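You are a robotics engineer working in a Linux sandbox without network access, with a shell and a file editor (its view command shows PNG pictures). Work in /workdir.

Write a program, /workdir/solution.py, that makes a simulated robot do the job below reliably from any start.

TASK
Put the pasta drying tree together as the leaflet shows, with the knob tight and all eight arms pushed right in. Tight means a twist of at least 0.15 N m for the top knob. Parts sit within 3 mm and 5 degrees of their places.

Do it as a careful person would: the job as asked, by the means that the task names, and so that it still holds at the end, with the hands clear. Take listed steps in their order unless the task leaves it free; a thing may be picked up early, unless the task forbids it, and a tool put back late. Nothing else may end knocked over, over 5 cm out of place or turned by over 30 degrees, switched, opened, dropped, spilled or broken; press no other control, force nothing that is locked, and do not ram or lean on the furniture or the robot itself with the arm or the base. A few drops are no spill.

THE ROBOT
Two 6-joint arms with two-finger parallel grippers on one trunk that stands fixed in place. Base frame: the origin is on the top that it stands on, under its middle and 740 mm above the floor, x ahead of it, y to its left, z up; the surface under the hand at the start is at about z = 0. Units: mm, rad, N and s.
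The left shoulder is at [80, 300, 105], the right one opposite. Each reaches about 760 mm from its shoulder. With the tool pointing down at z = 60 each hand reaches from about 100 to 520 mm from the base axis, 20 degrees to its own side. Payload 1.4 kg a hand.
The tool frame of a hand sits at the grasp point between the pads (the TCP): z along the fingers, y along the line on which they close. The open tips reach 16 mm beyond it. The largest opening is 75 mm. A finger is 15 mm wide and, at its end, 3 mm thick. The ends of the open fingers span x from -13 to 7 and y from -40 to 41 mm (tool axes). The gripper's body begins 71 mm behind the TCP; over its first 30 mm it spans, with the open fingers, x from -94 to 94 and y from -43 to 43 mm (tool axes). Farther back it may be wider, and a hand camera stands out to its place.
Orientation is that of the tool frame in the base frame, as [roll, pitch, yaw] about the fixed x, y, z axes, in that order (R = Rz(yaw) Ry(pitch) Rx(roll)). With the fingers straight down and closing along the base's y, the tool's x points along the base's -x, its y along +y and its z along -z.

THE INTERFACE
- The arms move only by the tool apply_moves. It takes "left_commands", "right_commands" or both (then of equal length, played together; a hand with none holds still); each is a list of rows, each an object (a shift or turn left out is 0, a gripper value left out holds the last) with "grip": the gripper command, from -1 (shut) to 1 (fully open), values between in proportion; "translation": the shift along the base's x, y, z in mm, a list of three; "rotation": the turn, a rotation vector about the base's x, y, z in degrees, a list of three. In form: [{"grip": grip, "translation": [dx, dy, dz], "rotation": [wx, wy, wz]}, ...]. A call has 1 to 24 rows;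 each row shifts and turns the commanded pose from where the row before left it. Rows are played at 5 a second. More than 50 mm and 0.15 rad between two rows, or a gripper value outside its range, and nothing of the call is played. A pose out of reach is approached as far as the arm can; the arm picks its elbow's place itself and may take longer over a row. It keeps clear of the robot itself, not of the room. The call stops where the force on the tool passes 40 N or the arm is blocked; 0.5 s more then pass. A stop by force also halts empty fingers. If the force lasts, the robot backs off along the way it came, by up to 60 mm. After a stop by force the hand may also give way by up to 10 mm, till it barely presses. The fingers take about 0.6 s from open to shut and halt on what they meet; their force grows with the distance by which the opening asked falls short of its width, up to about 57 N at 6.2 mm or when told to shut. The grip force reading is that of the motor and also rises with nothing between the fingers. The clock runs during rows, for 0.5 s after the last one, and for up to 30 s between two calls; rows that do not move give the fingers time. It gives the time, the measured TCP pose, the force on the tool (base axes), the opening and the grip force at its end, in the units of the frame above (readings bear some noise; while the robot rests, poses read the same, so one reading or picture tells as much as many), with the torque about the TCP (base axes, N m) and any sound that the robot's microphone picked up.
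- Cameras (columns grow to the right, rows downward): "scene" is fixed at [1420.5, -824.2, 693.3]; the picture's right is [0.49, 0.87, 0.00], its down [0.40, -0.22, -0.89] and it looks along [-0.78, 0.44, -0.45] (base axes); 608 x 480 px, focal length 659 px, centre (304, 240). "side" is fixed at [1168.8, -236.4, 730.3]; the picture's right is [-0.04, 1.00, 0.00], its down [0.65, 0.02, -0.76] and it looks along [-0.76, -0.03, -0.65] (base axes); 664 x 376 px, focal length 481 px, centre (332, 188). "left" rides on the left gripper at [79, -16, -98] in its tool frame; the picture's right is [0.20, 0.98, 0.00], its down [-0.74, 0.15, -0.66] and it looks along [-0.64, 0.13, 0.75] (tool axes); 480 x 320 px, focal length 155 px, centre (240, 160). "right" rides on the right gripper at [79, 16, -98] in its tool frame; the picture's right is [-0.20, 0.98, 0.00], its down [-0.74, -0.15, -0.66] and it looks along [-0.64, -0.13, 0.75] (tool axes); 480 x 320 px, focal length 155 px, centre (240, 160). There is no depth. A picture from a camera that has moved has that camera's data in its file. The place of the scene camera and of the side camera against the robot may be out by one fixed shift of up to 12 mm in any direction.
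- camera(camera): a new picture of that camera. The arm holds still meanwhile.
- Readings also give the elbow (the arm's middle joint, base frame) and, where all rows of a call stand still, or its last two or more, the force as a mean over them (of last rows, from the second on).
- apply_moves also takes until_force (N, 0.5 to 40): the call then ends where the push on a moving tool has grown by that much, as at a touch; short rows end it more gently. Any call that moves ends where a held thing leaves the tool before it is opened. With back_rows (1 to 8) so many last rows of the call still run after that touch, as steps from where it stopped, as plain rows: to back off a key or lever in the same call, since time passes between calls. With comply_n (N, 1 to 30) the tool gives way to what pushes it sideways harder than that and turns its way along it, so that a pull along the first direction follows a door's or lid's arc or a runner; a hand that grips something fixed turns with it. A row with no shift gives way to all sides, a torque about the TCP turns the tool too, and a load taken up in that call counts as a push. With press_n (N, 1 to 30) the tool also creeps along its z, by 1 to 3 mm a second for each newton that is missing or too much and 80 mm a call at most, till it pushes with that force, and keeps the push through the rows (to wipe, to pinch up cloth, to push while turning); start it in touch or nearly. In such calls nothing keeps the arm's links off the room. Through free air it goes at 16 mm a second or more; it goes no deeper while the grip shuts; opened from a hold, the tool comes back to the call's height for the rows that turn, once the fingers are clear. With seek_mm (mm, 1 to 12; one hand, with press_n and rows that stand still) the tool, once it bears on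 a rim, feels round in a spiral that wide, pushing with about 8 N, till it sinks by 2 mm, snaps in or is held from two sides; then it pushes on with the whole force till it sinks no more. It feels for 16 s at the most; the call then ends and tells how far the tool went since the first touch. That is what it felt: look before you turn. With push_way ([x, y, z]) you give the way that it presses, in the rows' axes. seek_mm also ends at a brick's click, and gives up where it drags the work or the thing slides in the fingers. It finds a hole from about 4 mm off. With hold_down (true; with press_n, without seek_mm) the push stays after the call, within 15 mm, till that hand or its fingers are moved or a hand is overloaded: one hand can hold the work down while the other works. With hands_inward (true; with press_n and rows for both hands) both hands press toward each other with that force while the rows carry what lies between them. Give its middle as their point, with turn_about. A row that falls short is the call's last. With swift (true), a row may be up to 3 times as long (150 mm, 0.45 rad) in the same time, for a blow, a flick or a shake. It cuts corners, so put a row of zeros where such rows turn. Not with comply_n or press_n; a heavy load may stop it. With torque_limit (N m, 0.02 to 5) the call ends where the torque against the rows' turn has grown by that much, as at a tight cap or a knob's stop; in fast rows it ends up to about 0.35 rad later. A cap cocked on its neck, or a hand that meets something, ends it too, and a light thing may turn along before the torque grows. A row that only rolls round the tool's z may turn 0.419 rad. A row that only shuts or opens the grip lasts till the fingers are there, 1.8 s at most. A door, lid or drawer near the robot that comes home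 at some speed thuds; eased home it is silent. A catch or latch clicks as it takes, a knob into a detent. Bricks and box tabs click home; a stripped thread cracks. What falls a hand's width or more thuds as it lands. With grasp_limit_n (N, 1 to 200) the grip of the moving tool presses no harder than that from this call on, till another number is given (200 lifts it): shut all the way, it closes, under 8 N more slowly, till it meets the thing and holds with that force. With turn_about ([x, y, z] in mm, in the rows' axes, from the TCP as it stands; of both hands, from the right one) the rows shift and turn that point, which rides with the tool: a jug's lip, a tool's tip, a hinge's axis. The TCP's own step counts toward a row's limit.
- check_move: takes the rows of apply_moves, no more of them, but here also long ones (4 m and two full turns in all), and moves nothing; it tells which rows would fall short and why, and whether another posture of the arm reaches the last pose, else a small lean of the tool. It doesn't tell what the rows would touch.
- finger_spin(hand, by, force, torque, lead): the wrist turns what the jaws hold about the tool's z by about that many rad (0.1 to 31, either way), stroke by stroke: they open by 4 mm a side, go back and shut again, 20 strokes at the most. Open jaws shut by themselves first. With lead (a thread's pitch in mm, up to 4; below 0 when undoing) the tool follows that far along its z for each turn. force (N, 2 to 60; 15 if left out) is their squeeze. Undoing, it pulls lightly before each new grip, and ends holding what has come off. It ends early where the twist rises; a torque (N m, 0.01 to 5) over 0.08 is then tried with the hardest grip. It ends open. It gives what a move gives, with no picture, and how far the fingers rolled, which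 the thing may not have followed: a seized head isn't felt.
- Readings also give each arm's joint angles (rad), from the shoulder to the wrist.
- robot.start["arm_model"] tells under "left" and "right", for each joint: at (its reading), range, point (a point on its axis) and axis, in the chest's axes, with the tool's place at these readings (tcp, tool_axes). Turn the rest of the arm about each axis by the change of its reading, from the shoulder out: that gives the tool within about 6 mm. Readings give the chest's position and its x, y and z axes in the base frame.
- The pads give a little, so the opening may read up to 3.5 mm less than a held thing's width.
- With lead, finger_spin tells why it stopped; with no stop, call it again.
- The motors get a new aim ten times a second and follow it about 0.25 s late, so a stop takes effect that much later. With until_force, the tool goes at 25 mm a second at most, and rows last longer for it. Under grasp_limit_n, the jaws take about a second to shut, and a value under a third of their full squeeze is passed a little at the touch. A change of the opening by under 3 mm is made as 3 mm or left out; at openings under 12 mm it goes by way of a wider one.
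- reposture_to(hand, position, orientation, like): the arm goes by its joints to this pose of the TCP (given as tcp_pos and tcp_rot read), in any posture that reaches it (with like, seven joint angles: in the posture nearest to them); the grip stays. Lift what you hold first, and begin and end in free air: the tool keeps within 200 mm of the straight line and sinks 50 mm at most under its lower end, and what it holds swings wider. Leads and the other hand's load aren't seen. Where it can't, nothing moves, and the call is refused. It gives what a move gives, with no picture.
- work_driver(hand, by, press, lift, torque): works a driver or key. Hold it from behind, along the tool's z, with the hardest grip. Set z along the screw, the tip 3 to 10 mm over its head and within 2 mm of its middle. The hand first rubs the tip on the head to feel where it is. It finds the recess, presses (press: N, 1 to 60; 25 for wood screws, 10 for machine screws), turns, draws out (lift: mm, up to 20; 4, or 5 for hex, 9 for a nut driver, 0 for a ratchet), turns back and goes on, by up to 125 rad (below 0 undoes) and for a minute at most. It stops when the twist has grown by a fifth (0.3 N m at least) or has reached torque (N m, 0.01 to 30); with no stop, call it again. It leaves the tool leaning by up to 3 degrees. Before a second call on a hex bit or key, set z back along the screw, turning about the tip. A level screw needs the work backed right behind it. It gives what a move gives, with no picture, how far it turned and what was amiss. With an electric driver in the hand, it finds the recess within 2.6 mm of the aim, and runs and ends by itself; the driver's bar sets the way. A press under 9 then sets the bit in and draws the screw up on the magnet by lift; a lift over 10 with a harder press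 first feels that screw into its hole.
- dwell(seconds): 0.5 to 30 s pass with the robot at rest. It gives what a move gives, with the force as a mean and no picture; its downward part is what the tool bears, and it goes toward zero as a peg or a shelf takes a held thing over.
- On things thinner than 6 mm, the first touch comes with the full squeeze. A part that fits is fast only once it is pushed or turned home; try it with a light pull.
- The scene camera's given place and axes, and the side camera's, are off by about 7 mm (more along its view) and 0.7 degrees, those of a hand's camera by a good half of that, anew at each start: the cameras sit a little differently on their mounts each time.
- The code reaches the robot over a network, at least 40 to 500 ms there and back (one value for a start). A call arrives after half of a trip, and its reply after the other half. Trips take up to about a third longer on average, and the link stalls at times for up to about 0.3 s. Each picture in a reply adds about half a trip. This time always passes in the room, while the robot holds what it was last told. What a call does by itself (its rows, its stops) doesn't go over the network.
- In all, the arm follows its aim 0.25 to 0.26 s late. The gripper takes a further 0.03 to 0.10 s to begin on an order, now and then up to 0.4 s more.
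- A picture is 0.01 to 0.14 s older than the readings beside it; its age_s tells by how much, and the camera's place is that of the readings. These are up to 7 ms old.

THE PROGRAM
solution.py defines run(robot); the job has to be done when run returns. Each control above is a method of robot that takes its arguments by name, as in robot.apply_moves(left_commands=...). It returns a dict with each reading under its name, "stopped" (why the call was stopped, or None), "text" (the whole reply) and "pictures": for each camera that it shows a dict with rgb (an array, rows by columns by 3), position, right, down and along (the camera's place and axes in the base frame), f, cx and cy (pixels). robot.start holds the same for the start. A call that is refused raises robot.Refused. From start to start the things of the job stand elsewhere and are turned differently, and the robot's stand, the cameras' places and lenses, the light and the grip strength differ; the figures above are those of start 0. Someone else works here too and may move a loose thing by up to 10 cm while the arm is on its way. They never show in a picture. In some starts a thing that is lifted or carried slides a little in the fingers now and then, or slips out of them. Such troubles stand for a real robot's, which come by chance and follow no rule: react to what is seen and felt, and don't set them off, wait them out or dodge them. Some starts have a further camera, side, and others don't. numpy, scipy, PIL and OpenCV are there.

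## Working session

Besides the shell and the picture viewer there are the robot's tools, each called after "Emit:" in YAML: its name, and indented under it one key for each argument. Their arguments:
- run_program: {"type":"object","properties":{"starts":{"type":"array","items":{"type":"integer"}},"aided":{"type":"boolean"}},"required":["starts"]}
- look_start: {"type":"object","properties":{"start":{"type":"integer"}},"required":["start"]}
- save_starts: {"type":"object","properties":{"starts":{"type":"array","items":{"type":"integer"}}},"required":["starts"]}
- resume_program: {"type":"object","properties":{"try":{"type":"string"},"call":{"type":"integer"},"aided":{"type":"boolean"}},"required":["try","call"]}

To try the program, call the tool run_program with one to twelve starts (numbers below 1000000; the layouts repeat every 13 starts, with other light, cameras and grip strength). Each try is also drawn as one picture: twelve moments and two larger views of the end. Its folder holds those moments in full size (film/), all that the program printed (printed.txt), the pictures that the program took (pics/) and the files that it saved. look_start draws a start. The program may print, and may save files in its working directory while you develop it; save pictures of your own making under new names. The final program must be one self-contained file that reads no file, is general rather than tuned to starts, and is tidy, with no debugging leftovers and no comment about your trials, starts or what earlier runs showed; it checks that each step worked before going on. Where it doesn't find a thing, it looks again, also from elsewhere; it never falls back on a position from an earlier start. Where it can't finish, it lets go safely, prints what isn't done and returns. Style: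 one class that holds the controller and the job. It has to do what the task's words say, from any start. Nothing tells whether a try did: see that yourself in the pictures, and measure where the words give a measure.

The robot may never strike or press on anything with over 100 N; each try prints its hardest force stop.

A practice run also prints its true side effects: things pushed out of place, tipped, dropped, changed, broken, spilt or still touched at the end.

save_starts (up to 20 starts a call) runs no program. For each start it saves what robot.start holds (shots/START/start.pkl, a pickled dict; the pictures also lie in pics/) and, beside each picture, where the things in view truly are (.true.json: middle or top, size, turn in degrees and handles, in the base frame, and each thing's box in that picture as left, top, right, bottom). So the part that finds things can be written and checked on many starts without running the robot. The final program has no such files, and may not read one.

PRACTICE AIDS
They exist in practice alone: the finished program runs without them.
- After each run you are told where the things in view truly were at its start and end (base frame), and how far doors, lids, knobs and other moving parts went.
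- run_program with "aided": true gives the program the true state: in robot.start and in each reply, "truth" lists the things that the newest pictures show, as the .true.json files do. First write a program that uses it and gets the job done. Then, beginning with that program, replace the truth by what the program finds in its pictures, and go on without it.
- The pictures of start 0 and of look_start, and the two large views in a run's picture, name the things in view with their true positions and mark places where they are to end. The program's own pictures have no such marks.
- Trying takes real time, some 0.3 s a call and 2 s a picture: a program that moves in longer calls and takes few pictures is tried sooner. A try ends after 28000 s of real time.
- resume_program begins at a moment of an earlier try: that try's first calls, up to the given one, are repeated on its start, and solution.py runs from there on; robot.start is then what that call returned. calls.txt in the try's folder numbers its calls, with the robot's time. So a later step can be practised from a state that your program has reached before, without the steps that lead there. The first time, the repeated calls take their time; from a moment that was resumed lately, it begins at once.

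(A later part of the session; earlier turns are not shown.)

View /workdir/tmp/lay0a.png

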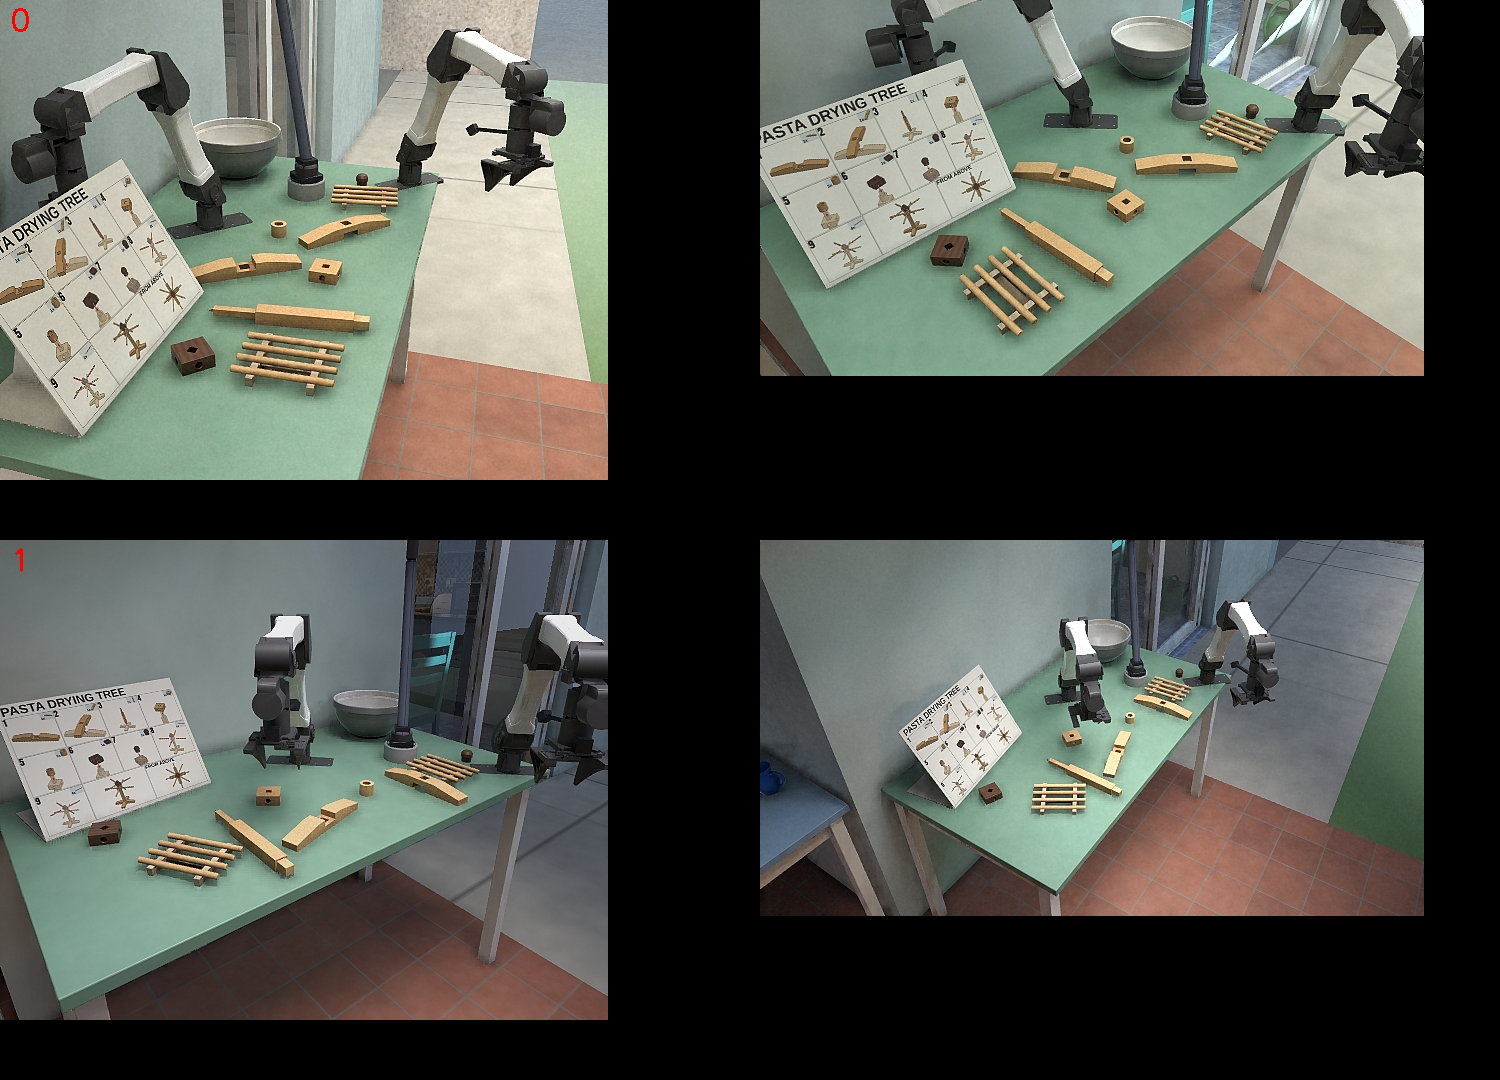

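View /workdir/tmp/lay0b.png

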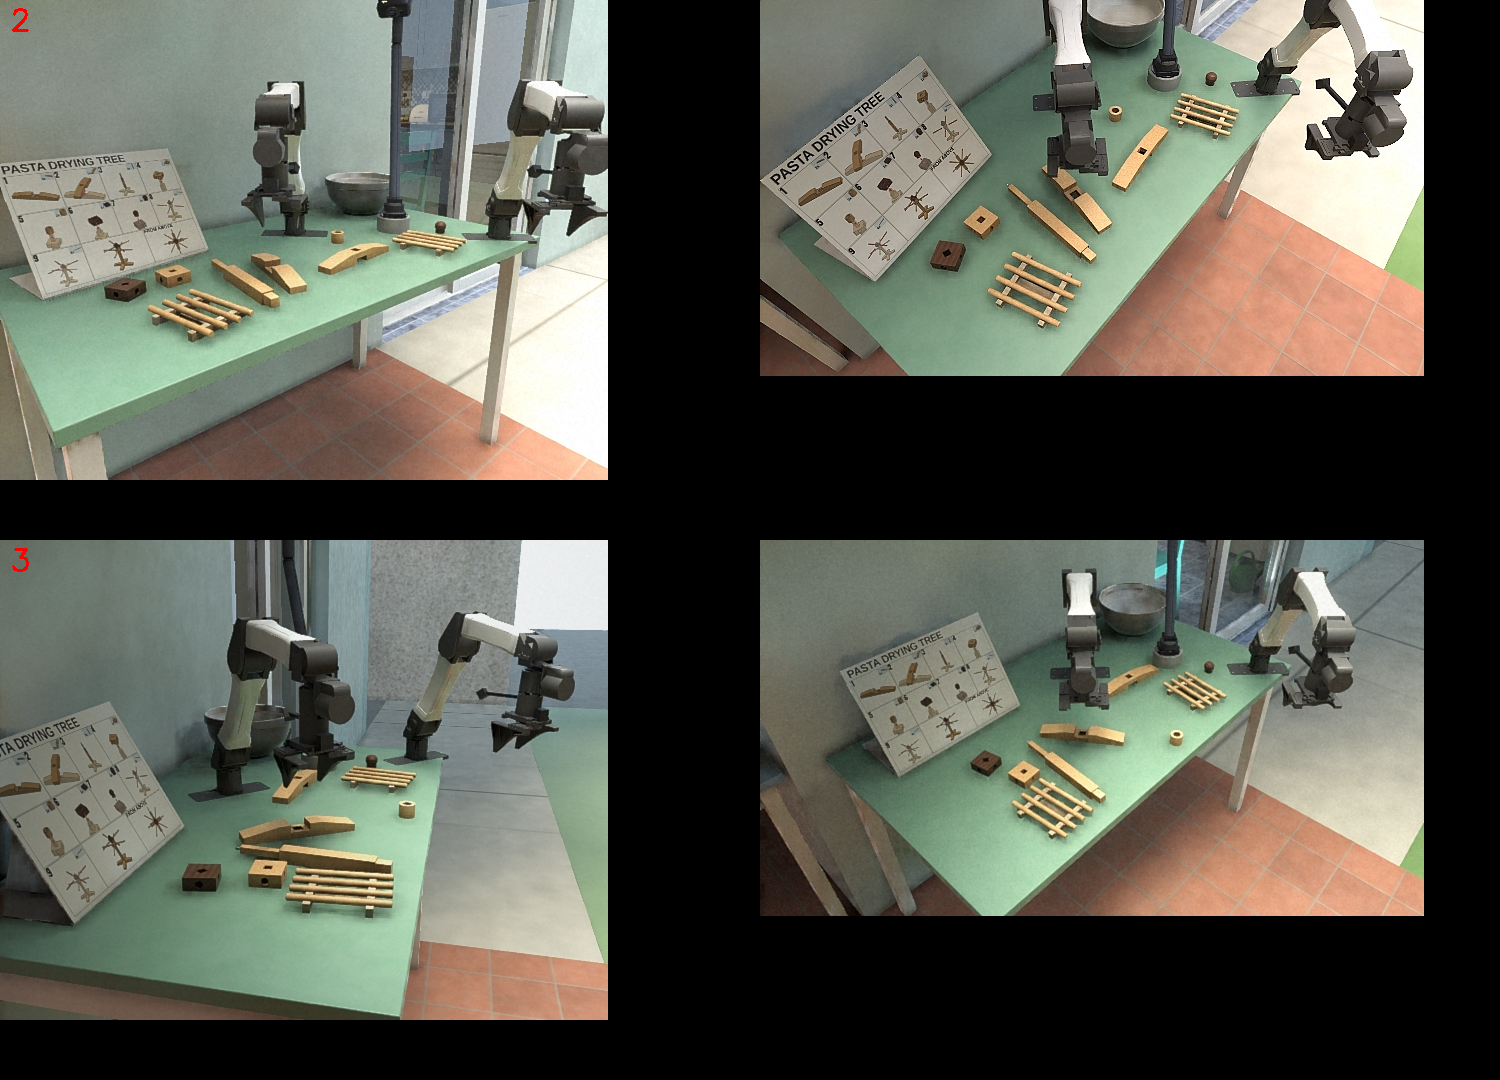

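View /workdir/tmp/lay1a.png

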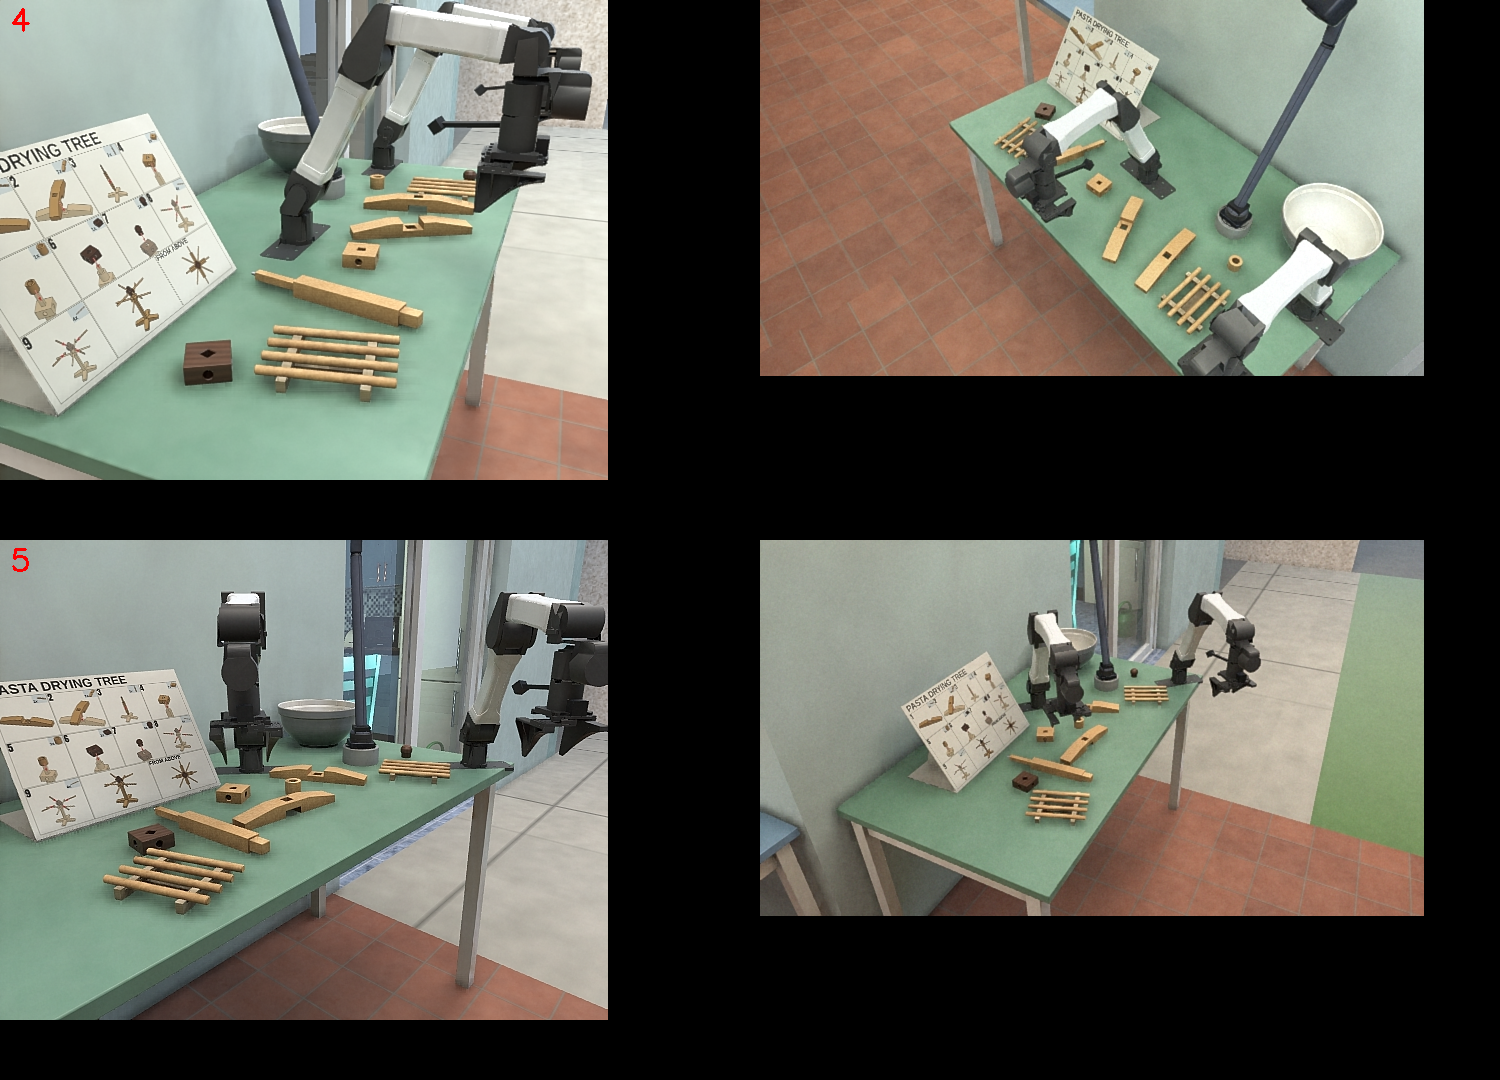

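View /workdir/tmp/lay1b.png

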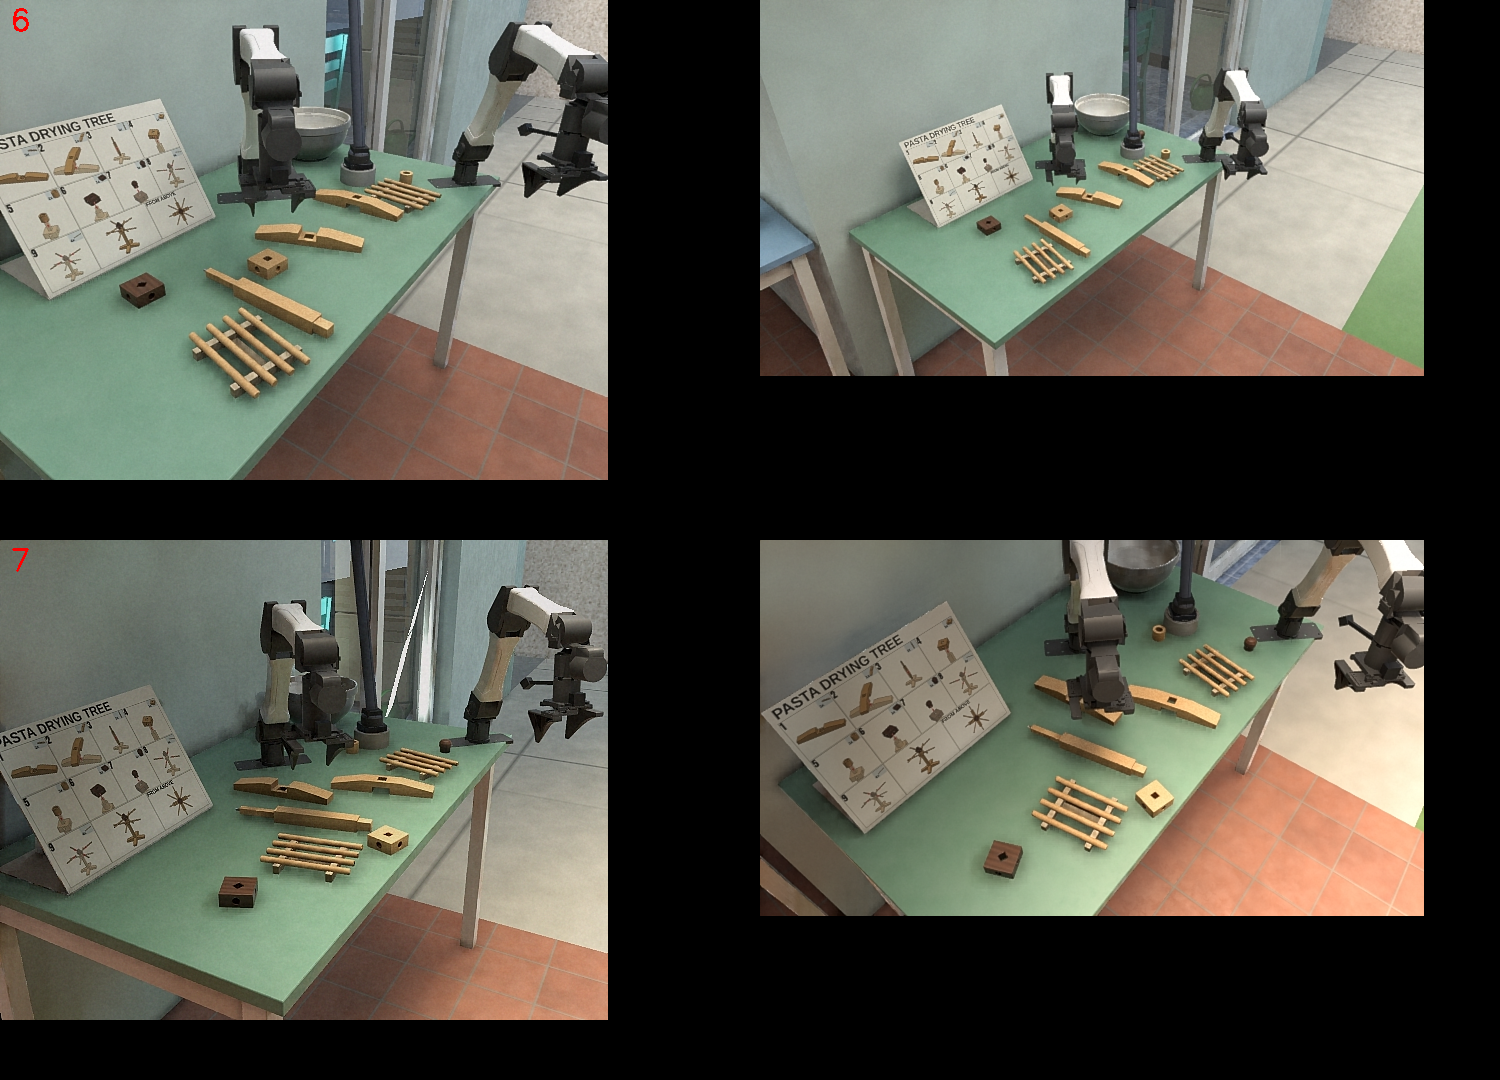

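View /workdir/tmp/lay2a.png

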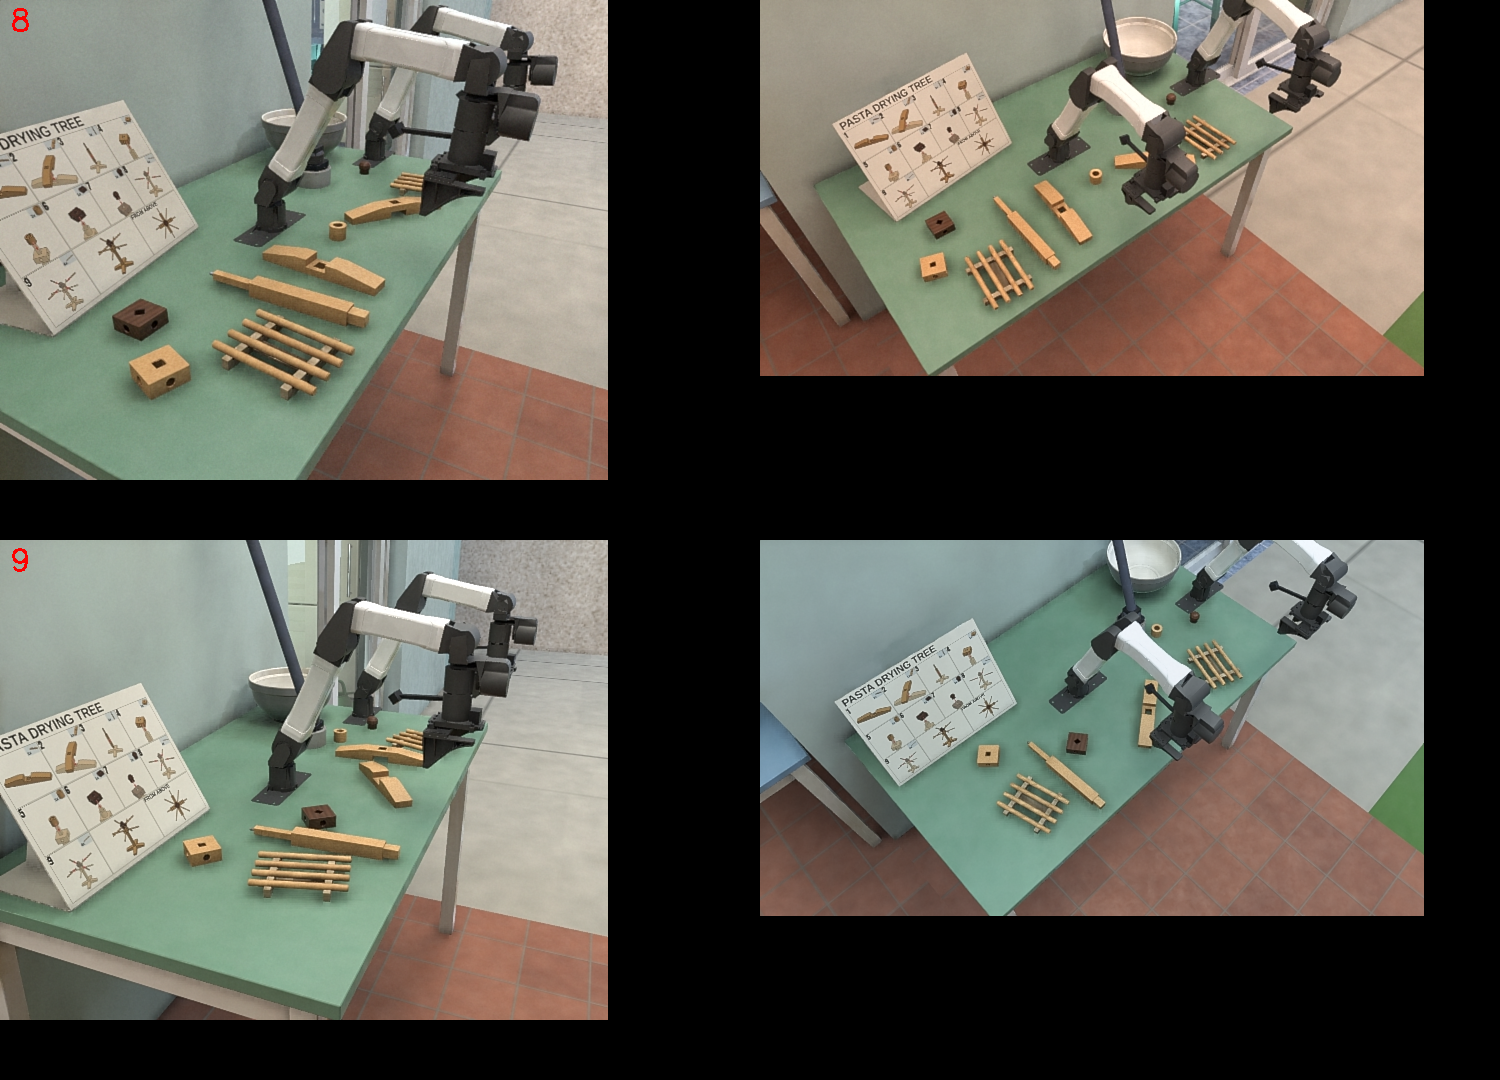

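View /workdir/tmp/lay2b.png

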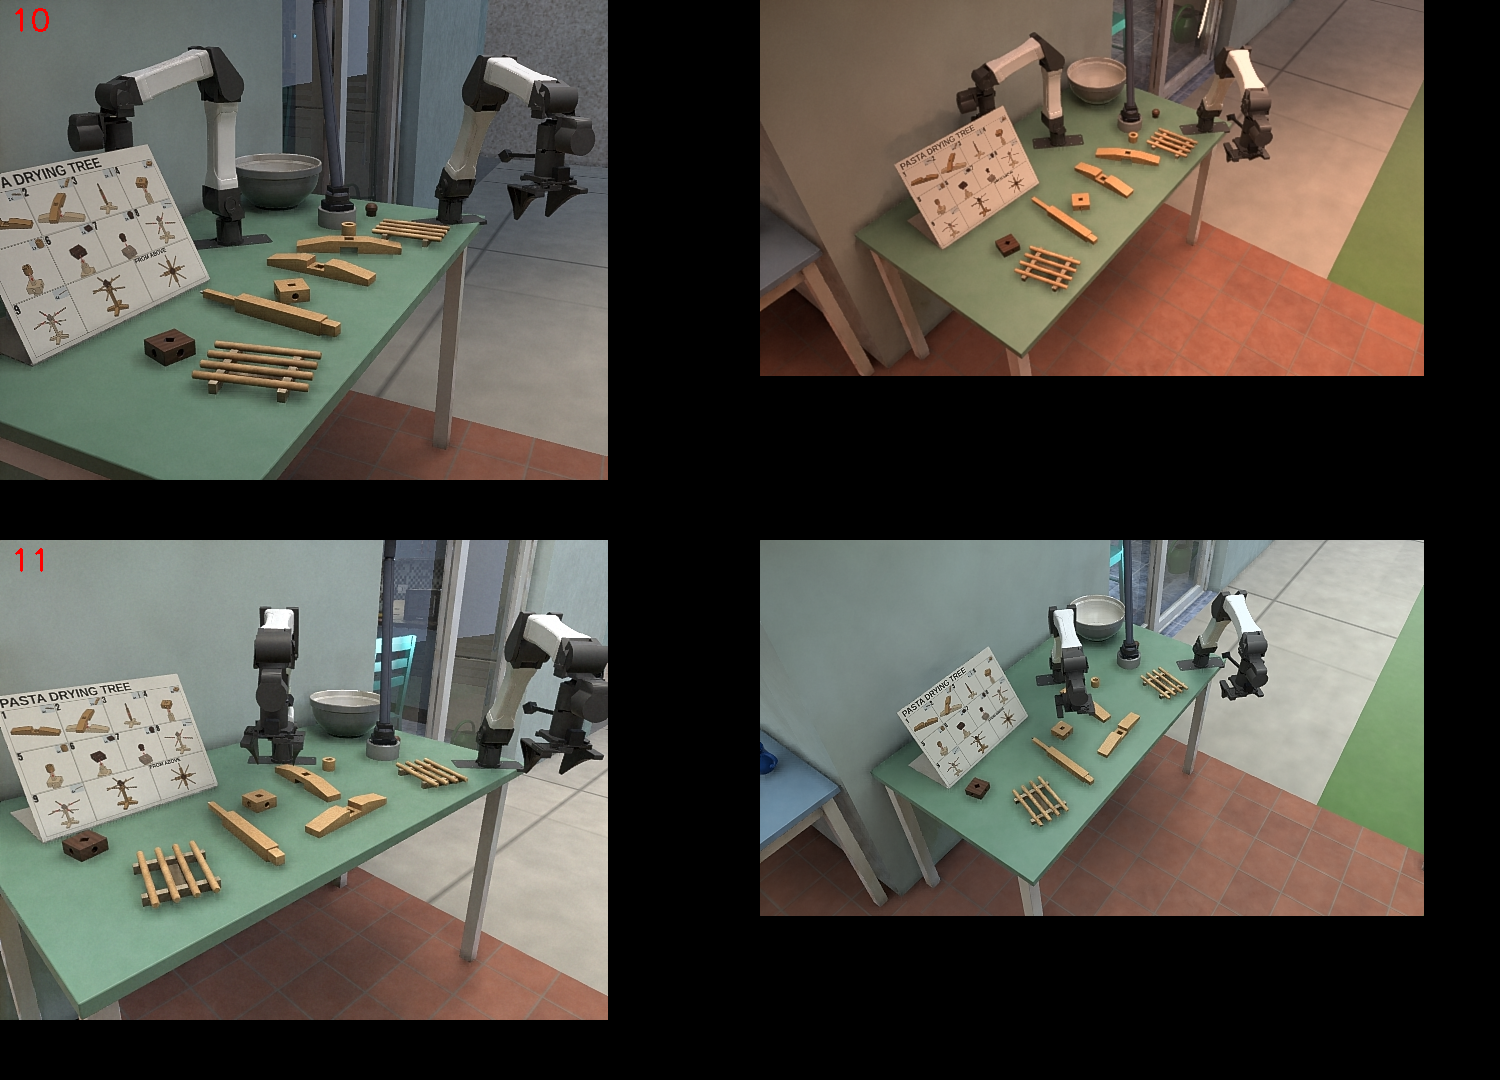

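```bash
cd /workdir; cat > tools_truth.py <<'E'
import json,glob,pickle,numpy as np
def truth(s):
    T={}
    for f in glob.glob(f'/workdir/shots/{s}/pics/*.true.json'):
        for t in json.load(open(f))['things']:
            T[(t['name'],tuple(t['centre']))]=t
    return sorted(T.values(),key=lambda t:(t['name'],t['centre']))
if __name__=='__main__':
    for s in list(range(12))+[25,14,15,38]:
        print('---',s)
        arms=[t for t in truth(s) if t['name']=='drying arm']
        for t in truth(s):
            if t['name']!='drying arm': print(' ',t['name'],t['centre'],t['yaw'], t['size'] if s in(0,1,14,15) else '',end=';')
        print('\n   arms',[(t['centre'][:2],t['yaw']) for t in arms][::3])
E
python3 tools_truth.py
cat > tmp/leaf.py <<'E'
import pickle,numpy as np,cv2
from PIL import Image
d=pickle.load(open('shots/4/start.pkl','rb'))
a=d['pictures']['scene']['rgb']
Image.fromarray(cv2.resize(a[105:425,0:245],None,fx=4,fy=4,interpolation=cv2.INTER_CUBIC)).save('tmp/leaf4.png')
d=pickle.load(open('shots/0/start.pkl','rb'))
a=d['pictures']['side']['rgb']
Image.fromarray(cv2.resize(a[55:295,0:265],None,fx=5,fy=5,interpolation=cv2.INTER_CUBIC)).save('tmp/leaf0.png')
E
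python3 tmp/leaf.py
```

```text
--- 0
  dark hub [547.0, -530.0, 13.0] -1.0 [58.0, 58.0, 26.0];  leaflet [426.0, -649.0, 133.0] 134.0 [420.0, 193.0, 265.0];  lower cross foot [310.0, -325.0, 15.0] 78.0 [240.0, 40.0, 30.0];  pale hub [407.0, -185.0, 13.0] -136.0 [58.0, 58.0, 26.0];  pasta tree post [519.0, -335.0, 14.0] 142.0 [28.0, 28.0, 300.0];  spacer collar [185.0, -179.0, 15.0] -51.0 [36.0, 34.0, 30.0];  top knob [19.0, 167.0, 18.0] -118.0 [34.0, 34.0, 35.0];  upper cross foot [256.0, -39.0, 15.0] -86.0 [240.0, 40.0, 30.0];
   arms [([76.0, 139.0], 144.0), ([153.0, 82.0], 144.0), ([647.0, -406.0], 138.0)]
--- 1
  dark hub [563.0, -647.0, 13.0] -68.0 [58.0, 58.0, 26.0];  dowel rest [629.0, -432.0, 8.0] -102.0 [112.0, 128.0, 17.0];  lower cross foot [453.0, -194.0, 15.0] -29.0 [240.0, 40.0, 30.0];  pale hub [341.0, -339.0, 13.0] -82.0 [58.0, 58.0, 26.0];  pasta tree post [546.0, -340.0, 14.0] 134.0 [28.0, 28.0, 300.0];  spacer collar [271.0, -99.0, 15.0] -134.0 [36.0, 34.0, 30.0];  top knob [1.0, 196.0, 18.0] 59.0 [34.0, 34.0, 35.0];  upper cross foot [218.0, 49.0, 15.0] -135.0 [240.0, 40.0, 30.0];
   arms [([74.0, 142.0], 137.0), ([144.0, 76.0], 137.0), ([644.0, -435.0], 168.0)]
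--- 2
  dark hub [554.0, -598.0, 13.0] 165.0 ;  dowel rest [653.0, -408.0, 8.0] -122.0 ;  lower cross foot [414.0, -303.0, 15.0] -148.0 ;  pale hub [473.0, -527.0, 13.0] -131.0 ;  pasta tree post [482.0, -373.0, 14.0] 130.0 ;  spacer collar [144.0, -168.0, 15.0] 134.0 ;  top knob [23.0, 139.0, 18.0] -42.0 ;  upper cross foot [302.0, -120.0, 15.0] -38.0 ;
   arms [([130.0, 107.0], 149.0), ([212.0, 57.0], 149.0), ([666.0, -416.0], 148.0)]
--- 3
  dark hub [502.0, -559.0, 13.0] 147.0 ;  dowel rest [667.0, -380.0, 8.0] -130.0 ;  lower cross foot [392.0, -301.0, 15.0] 78.0 ;  pale hub [550.0, -455.0, 13.0] 141.0 ;  pasta tree post [532.0, -355.0, 14.0] 131.0 ;  spacer collar [424.0, -38.0, 15.0] 12.0 ;  top knob [69.0, 130.0, 18.0] 41.0 ;  upper cross foot [130.0, -145.0, 15.0] 129.0 ;
   arms [([172.0, 94.0], 126.0), ([228.0, 17.0], 126.0), ([679.0, -390.0], 140.0)]
--- 4
  dark hub [138.0, -751.0, 13.0] -150.0 ;  dowel rest [272.0, 104.0, 8.0] -175.0 ;  lower cross foot [258.0, -188.0, 15.0] 29.0 ;  pale hub [210.0, -359.0, 13.0] -81.0 ;  pasta tree post [213.0, -524.0, 14.0] 80.0 ;  spacer collar [104.0, 97.0, 15.0] 165.0 ;  top knob [311.0, 218.0, 18.0] 149.0 ;  upper cross foot [237.0, -33.0, 15.0] -169.0 ;
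   arms [([266.0, -639.0], 102.0), ([273.0, -670.0], 102.0), ([280.0, -701.0], 102.0)]
--- 5
  dark hub [527.0, -455.0, 13.0] 129.0 ;  leaflet [283.0, -582.0, 133.0] 136.0 ;  lower cross foot [159.0, -134.0, 15.0] 69.0 ;  pale hub [291.0, -331.0, 13.0] 162.0 ;  pasta tree post [480.0, -370.0, 14.0] 138.0 ;  spacer collar [259.0, -200.0, 15.0] -31.0 ;  top knob [-44.0, 142.0, 18.0] 1.0 ;  upper cross foot [387.0, -218.0, 15.0] 129.0 ;
   arms [([96.0, 131.0], 160.0), ([187.0, 98.0], 160.0), ([682.0, -396.0], 155.0)]
--- 6
  dark hub [476.0, -547.0, 13.0] 38.0 ;  dowel rest [673.0, -372.0, 8.0] -148.0 ;  lower cross foot [330.0, -207.0, 15.0] 65.0 ;  pale hub [426.0, -310.0, 13.0] 37.0 ;  pasta tree post [540.0, -335.0, 14.0] 132.0 ;  spacer collar [38.0, 131.0, 15.0] 86.0 ;  top knob [-146.0, 61.0, 18.0] -102.0 ;  upper cross foot [175.0, -54.0, 15.0] 46.0 ;
   arms [([117.0, 116.0], 129.0), ([178.0, 42.0], 129.0), ([681.0, -385.0], 122.0)]
--- 7
  dark hub [690.0, -505.0, 13.0] -110.0 ;  dowel rest [603.0, -349.0, 8.0] -124.0 ;  lower cross foot [275.0, -326.0, 15.0] 51.0 ;  pale hub [586.0, -190.0, 13.0] 31.0 ;  pasta tree post [437.0, -324.0, 14.0] 147.0 ;  spacer collar [47.0, -74.0, 15.0] 118.0 ;  top knob [120.0, 169.0, 18.0] -82.0 ;  upper cross foot [322.0, -97.0, 15.0] -121.0 ;
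   arms [([188.0, 87.0], 123.0), ([240.0, 6.0], 123.0), ([616.0, -358.0], 146.0)]
--- 8
  dark hub [85.0, -714.0, 13.0] -92.0 ;  dowel rest [291.0, 90.0, 8.0] -177.0 ;  lower cross foot [248.0, -430.0, 15.0] -5.0 ;  pale hub [195.0, -791.0, 13.0] -20.0 ;  pasta tree post [239.0, -550.0, 14.0] 90.0 ;  spacer collar [210.0, -280.0, 15.0] -161.0 ;  top knob [91.0, 145.0, 18.0] -81.0 ;  upper cross foot [268.0, -98.0, 15.0] -128.0 ;
   arms [([289.0, 139.0], 93.0), ([293.0, 43.0], 93.0), ([316.0, -659.0], 84.0)]
--- 9
  dark hub [206.0, -441.0, 13.0] -51.0 ;  dowel rest [300.0, 78.0, 8.0] 161.0 ;  lower cross foot [276.0, -209.0, 15.0] 128.0 ;  pale hub [57.0, -655.0, 13.0] 137.0 ;  pasta tree post [249.0, -535.0, 14.0] 93.0 ;  spacer collar [75.0, 51.0, 15.0] 22.0 ;  top knob [124.0, 190.0, 18.0] 4.0 ;  upper cross foot [223.0, -43.0, 15.0] -177.0 ;
   arms [([246.0, -613.0], 106.0), ([273.0, -705.0], 106.0), ([306.0, 94.0], 71.0)]
--- 10
  dark hub [588.0, -515.0, 13.0] -64.0 ;  leaflet [358.0, -617.0, 133.0] 130.0 ;  lower cross foot [321.0, -165.0, 15.0] 42.0 ;  pale hub [427.0, -262.0, 13.0] 176.0 ;  pasta tree post [498.0, -334.0, 14.0] 129.0 ;  spacer collar [99.0, -8.0, 15.0] -31.0 ;  top knob [-51.0, 122.0, 18.0] -76.0 ;  upper cross foot [207.0, -52.0, 15.0] -111.0 ;
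   arms [([119.0, 168.0], 138.0), ([190.0, 103.0], 138.0), ([709.0, -407.0], 149.0)]
--- 11
  dark hub [602.0, -642.0, 13.0] 57.0 ;  dowel rest [179.0, 104.0, 8.0] -154.0 ;  dowel rest [690.0, -447.0, 8.0] -153.0 ;  lower cross foot [429.0, -132.0, 15.0] 138.0 ;  pale hub [379.0, -335.0, 13.0] -47.0 ;  pasta tree post [520.0, -358.0, 14.0] 127.0 ;  spacer collar [128.0, -167.0, 15.0] 131.0 ;  upper cross foot [245.0, -229.0, 15.0] 36.0 ;
   arms [([158.0, 148.0], 116.0), ([200.0, 62.0], 116.0), ([697.0, -460.0], 117.0)]
--- 25
  dark hub [747.0, -506.0, 13.0] 81.0 ;  leaflet [389.0, -601.0, 133.0] 140.0 ;  lower cross foot [466.0, -240.0, 15.0] 38.0 ;  pale hub [512.0, -472.0, 13.0] 134.0 ;  pasta tree post [532.0, -309.0, 14.0] 129.0 ;  spacer collar [174.0, -214.0, 15.0] 73.0 ;  top knob [-17.0, 236.0, 18.0] 155.0 ;  upper cross foot [320.0, -92.0, 15.0] -134.0 ;
   arms [([101.0, 117.0], 162.0), ([193.0, 88.0], 162.0), ([666.0, -418.0], 126.0)]
--- 14
  dark hub [563.0, -647.0, 13.0] -68.0 [58.0, 58.0, 26.0];  dowel rest [629.0, -432.0, 8.0] -102.0 [112.0, 128.0, 17.0];  lower cross foot [453.0, -194.0, 15.0] -29.0 [240.0, 40.0, 30.0];  pale hub [341.0, -339.0, 13.0] -82.0 [58.0, 58.0, 26.0];  pasta tree post [546.0, -340.0, 14.0] 134.0 [28.0, 28.0, 300.0];  spacer collar [271.0, -99.0, 15.0] -134.0 [36.0, 34.0, 30.0];  top knob [1.0, 196.0, 18.0] 59.0 [34.0, 34.0, 35.0];  upper cross foot [218.0, 49.0, 15.0] -135.0 [240.0, 40.0, 30.0];
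   arms [([74.0, 142.0], 137.0), ([144.0, 76.0], 137.0), ([644.0, -435.0], 168.0)]
--- 15
  dark hub [554.0, -598.0, 13.0] 165.0 [58.0, 58.0, 26.0];  dowel rest [653.0, -408.0, 8.0] -122.0 [112.0, 128.0, 17.0];  lower cross foot [414.0, -303.0, 15.0] -148.0 [240.0, 40.0, 30.0];  pale hub [473.0, -527.0, 13.0] -131.0 [58.0, 58.0, 26.0];  pasta tree post [482.0, -373.0, 14.0] 130.0 [28.0, 28.0, 300.0];  spacer collar [144.0, -168.0, 15.0] 134.0 [36.0, 34.0, 30.0];  top knob [23.0, 139.0, 18.0] -42.0 [34.0, 34.0, 35.0];  upper cross foot [302.0, -120.0, 15.0] -38.0 [240.0, 40.0, 30.0];
   arms [([130.0, 107.0], 149.0), ([212.0, 57.0], 149.0), ([666.0, -416.0], 148.0)]
--- 38
  dark hub [747.0, -506.0, 13.0] 81.0 ;  leaflet [389.0, -601.0, 133.0] 140.0 ;  lower cross foot [466.0, -240.0, 15.0] 38.0 ;  pale hub [512.0, -472.0, 13.0] 134.0 ;  pasta tree post [532.0, -309.0, 14.0] 129.0 ;  spacer collar [174.0, -214.0, 15.0] 73.0 ;  top knob [-17.0, 236.0, 18.0] 155.0 ;  upper cross foot [320.0, -92.0, 15.0] -134.0 ;
   arms [([101.0, 117.0], 162.0), ([193.0, 88.0], 162.0), ([666.0, -418.0], 126.0)]
```

View /workdir/tmp/leaf0.png

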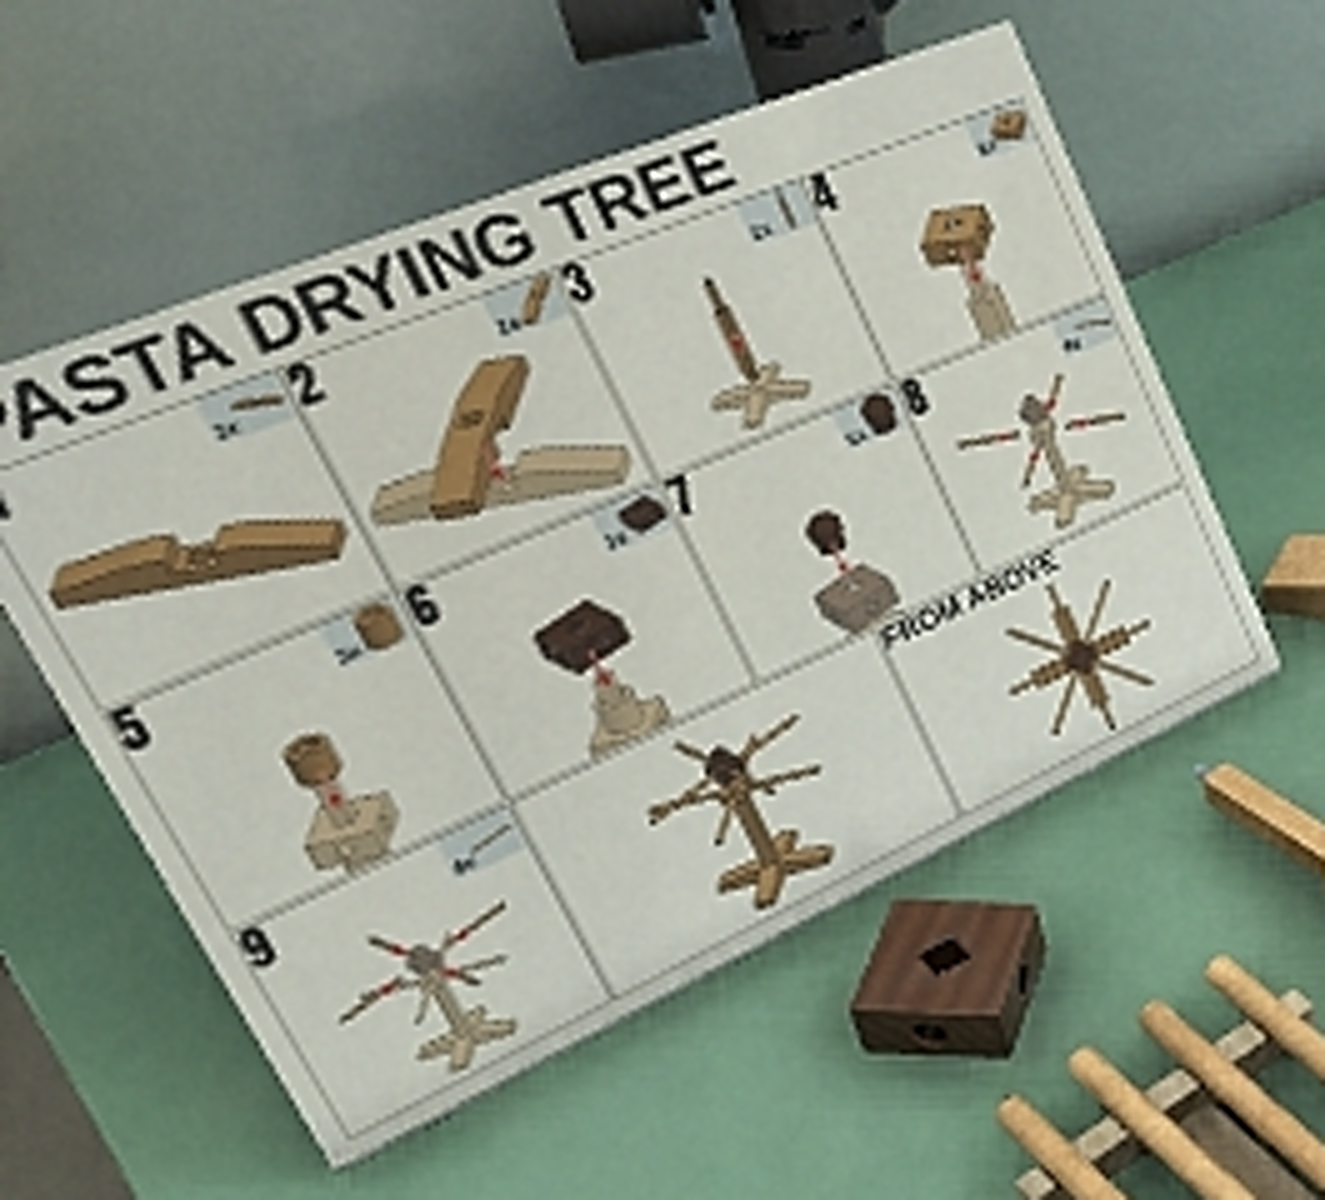

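```bash
cd /workdir; cat > tmp/ortho.py <<'E'
import pickle,numpy as np,cv2,glob
from PIL import Image
def ortho(p,z=0,res=3.2):
    xs=np.arange(900,-400,-res); ys=np.arange(500,-1050,-res)
    X,Y=np.meshgrid(xs,ys,indexing='ij')
    P=np.stack([X,Y,np.full_like(X,z)],-1)-p['position']
    d=P@p['along']; u=p['cx']+p['f']*(P@p['right'])/d; v=p['cy']+p['f']*(P@p['down'])/d
    im=cv2.remap(p['rgb'],u.astype('f4'),v.astype('f4'),cv2.INTER_LINEAR)
    def px(x,y): return (int((500-y)/res),int((900-x)/res))
    for sy in (300,-300):
        for r in (30,467,670): cv2.circle(im,px(60,sy),int(r/res),(255,0,0),1)
    cv2.circle(im,px(0,0),4,(255,255,0),-1)
    for x in range(-300,900,100):
        for y in range(-1000,500,100): cv2.circle(im,px(x,y),1,(0,0,255),-1)
    return im
ims=[]
for s in [0,1,2,3,4,5,6,7,8,9,10,11]:
    d=pickle.load(open(f'shots/{s}/start.pkl','rb'))
    im=ortho(d['pictures']['side']); cv2.putText(im,str(s),(10,30),0,1,(255,0,0),2); ims.append(im)
Image.fromarray(np.vstack([np.hstack(ims[i:i+4]) for i in (0,4,8)])).save('tmp/ortho.png')
for f in sorted(glob.glob('shots/*/start.pkl')):
    d=pickle.load(open(f,'rb')); print(f.split('/')[1],list(d['pictures']),np.round(d['pictures']['scene']['position']),d['pictures']['scene']['f'],end=' | ')
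E
python3 tmp/ortho.py
```

```text
0 ['scene', 'right', 'left', 'side'] [1420. -824.  693.] 659.4 | 1 ['scene', 'right', 'left', 'side'] [1368. -100.  515.] 464.7 | 10 ['scene', 'right', 'left', 'side'] [1545. -628.  499.] 659.4 | 11 ['scene', 'right', 'left', 'side'] [1386. -223.  479.] 485.8 | 14 ['scene', 'right', 'left', 'side'] [1262. -611.  497.] 507.3 | 15 ['scene', 'right', 'left', 'side'] [1371.  -79.  456.] 461.8 | 16 ['scene', 'right', 'left', 'side'] [1642. -616.  545.] 659.4 | 17 ['scene', 'right', 'left', 'side'] [ 1319. -1721.   481.] 659.4 | 18 ['scene', 'right', 'left', 'side'] [1286. -294.  428.] 498.6 | 19 ['scene', 'right', 'left', 'side'] [2056. -160.  552.] 659.4 | 2 ['scene', 'right', 'left', 'side'] [1392. -145.  382.] 459.1 | 20 ['scene', 'right', 'left', 'side'] [1701. -674.  409.] 659.4 | 21 ['scene', 'right', 'left', 'side'] [  618. -1132.   571.] 509.1 | 22 ['scene', 'right', 'left', 'side'] [  270. -1334.   356.] 540.1 | 23 ['scene', 'right', 'left', 'side'] [1274. -384.  357.] 452.0 | 24 ['scene', 'right', 'left', 'side'] [1342. -341.  558.] 491.9 | 25 ['scene', 'right', 'left', 'side'] [1266. -536.  408.] 545.0 | 3 ['scene', 'right', 'left', 'side'] [1479. -947.  512.] 659.4 | 38 ['scene', 'right', 'left', 'side'] [1954. -756.  613.] 659.4 | 4 ['scene', 'right', 'left', 'side'] [  514. -1276.   427.] 589.4 | 5 ['scene', 'right', 'left', 'side'] [1309. -254.  357.] 495.9 | 6 ['scene', 'right', 'left', 'side'] [1245. -392.  526.] 486.1 | 7 ['scene', 'right', 'left', 'side'] [1657. -648.  617.] 659.4 | 8 ['scene', 'right', 'left', 'side'] [  624. -1168.   470.] 516.3 | 9 ['scene', 'right', 'left', 'side'] [  644. -1573.   616.] 659.4 | 
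```

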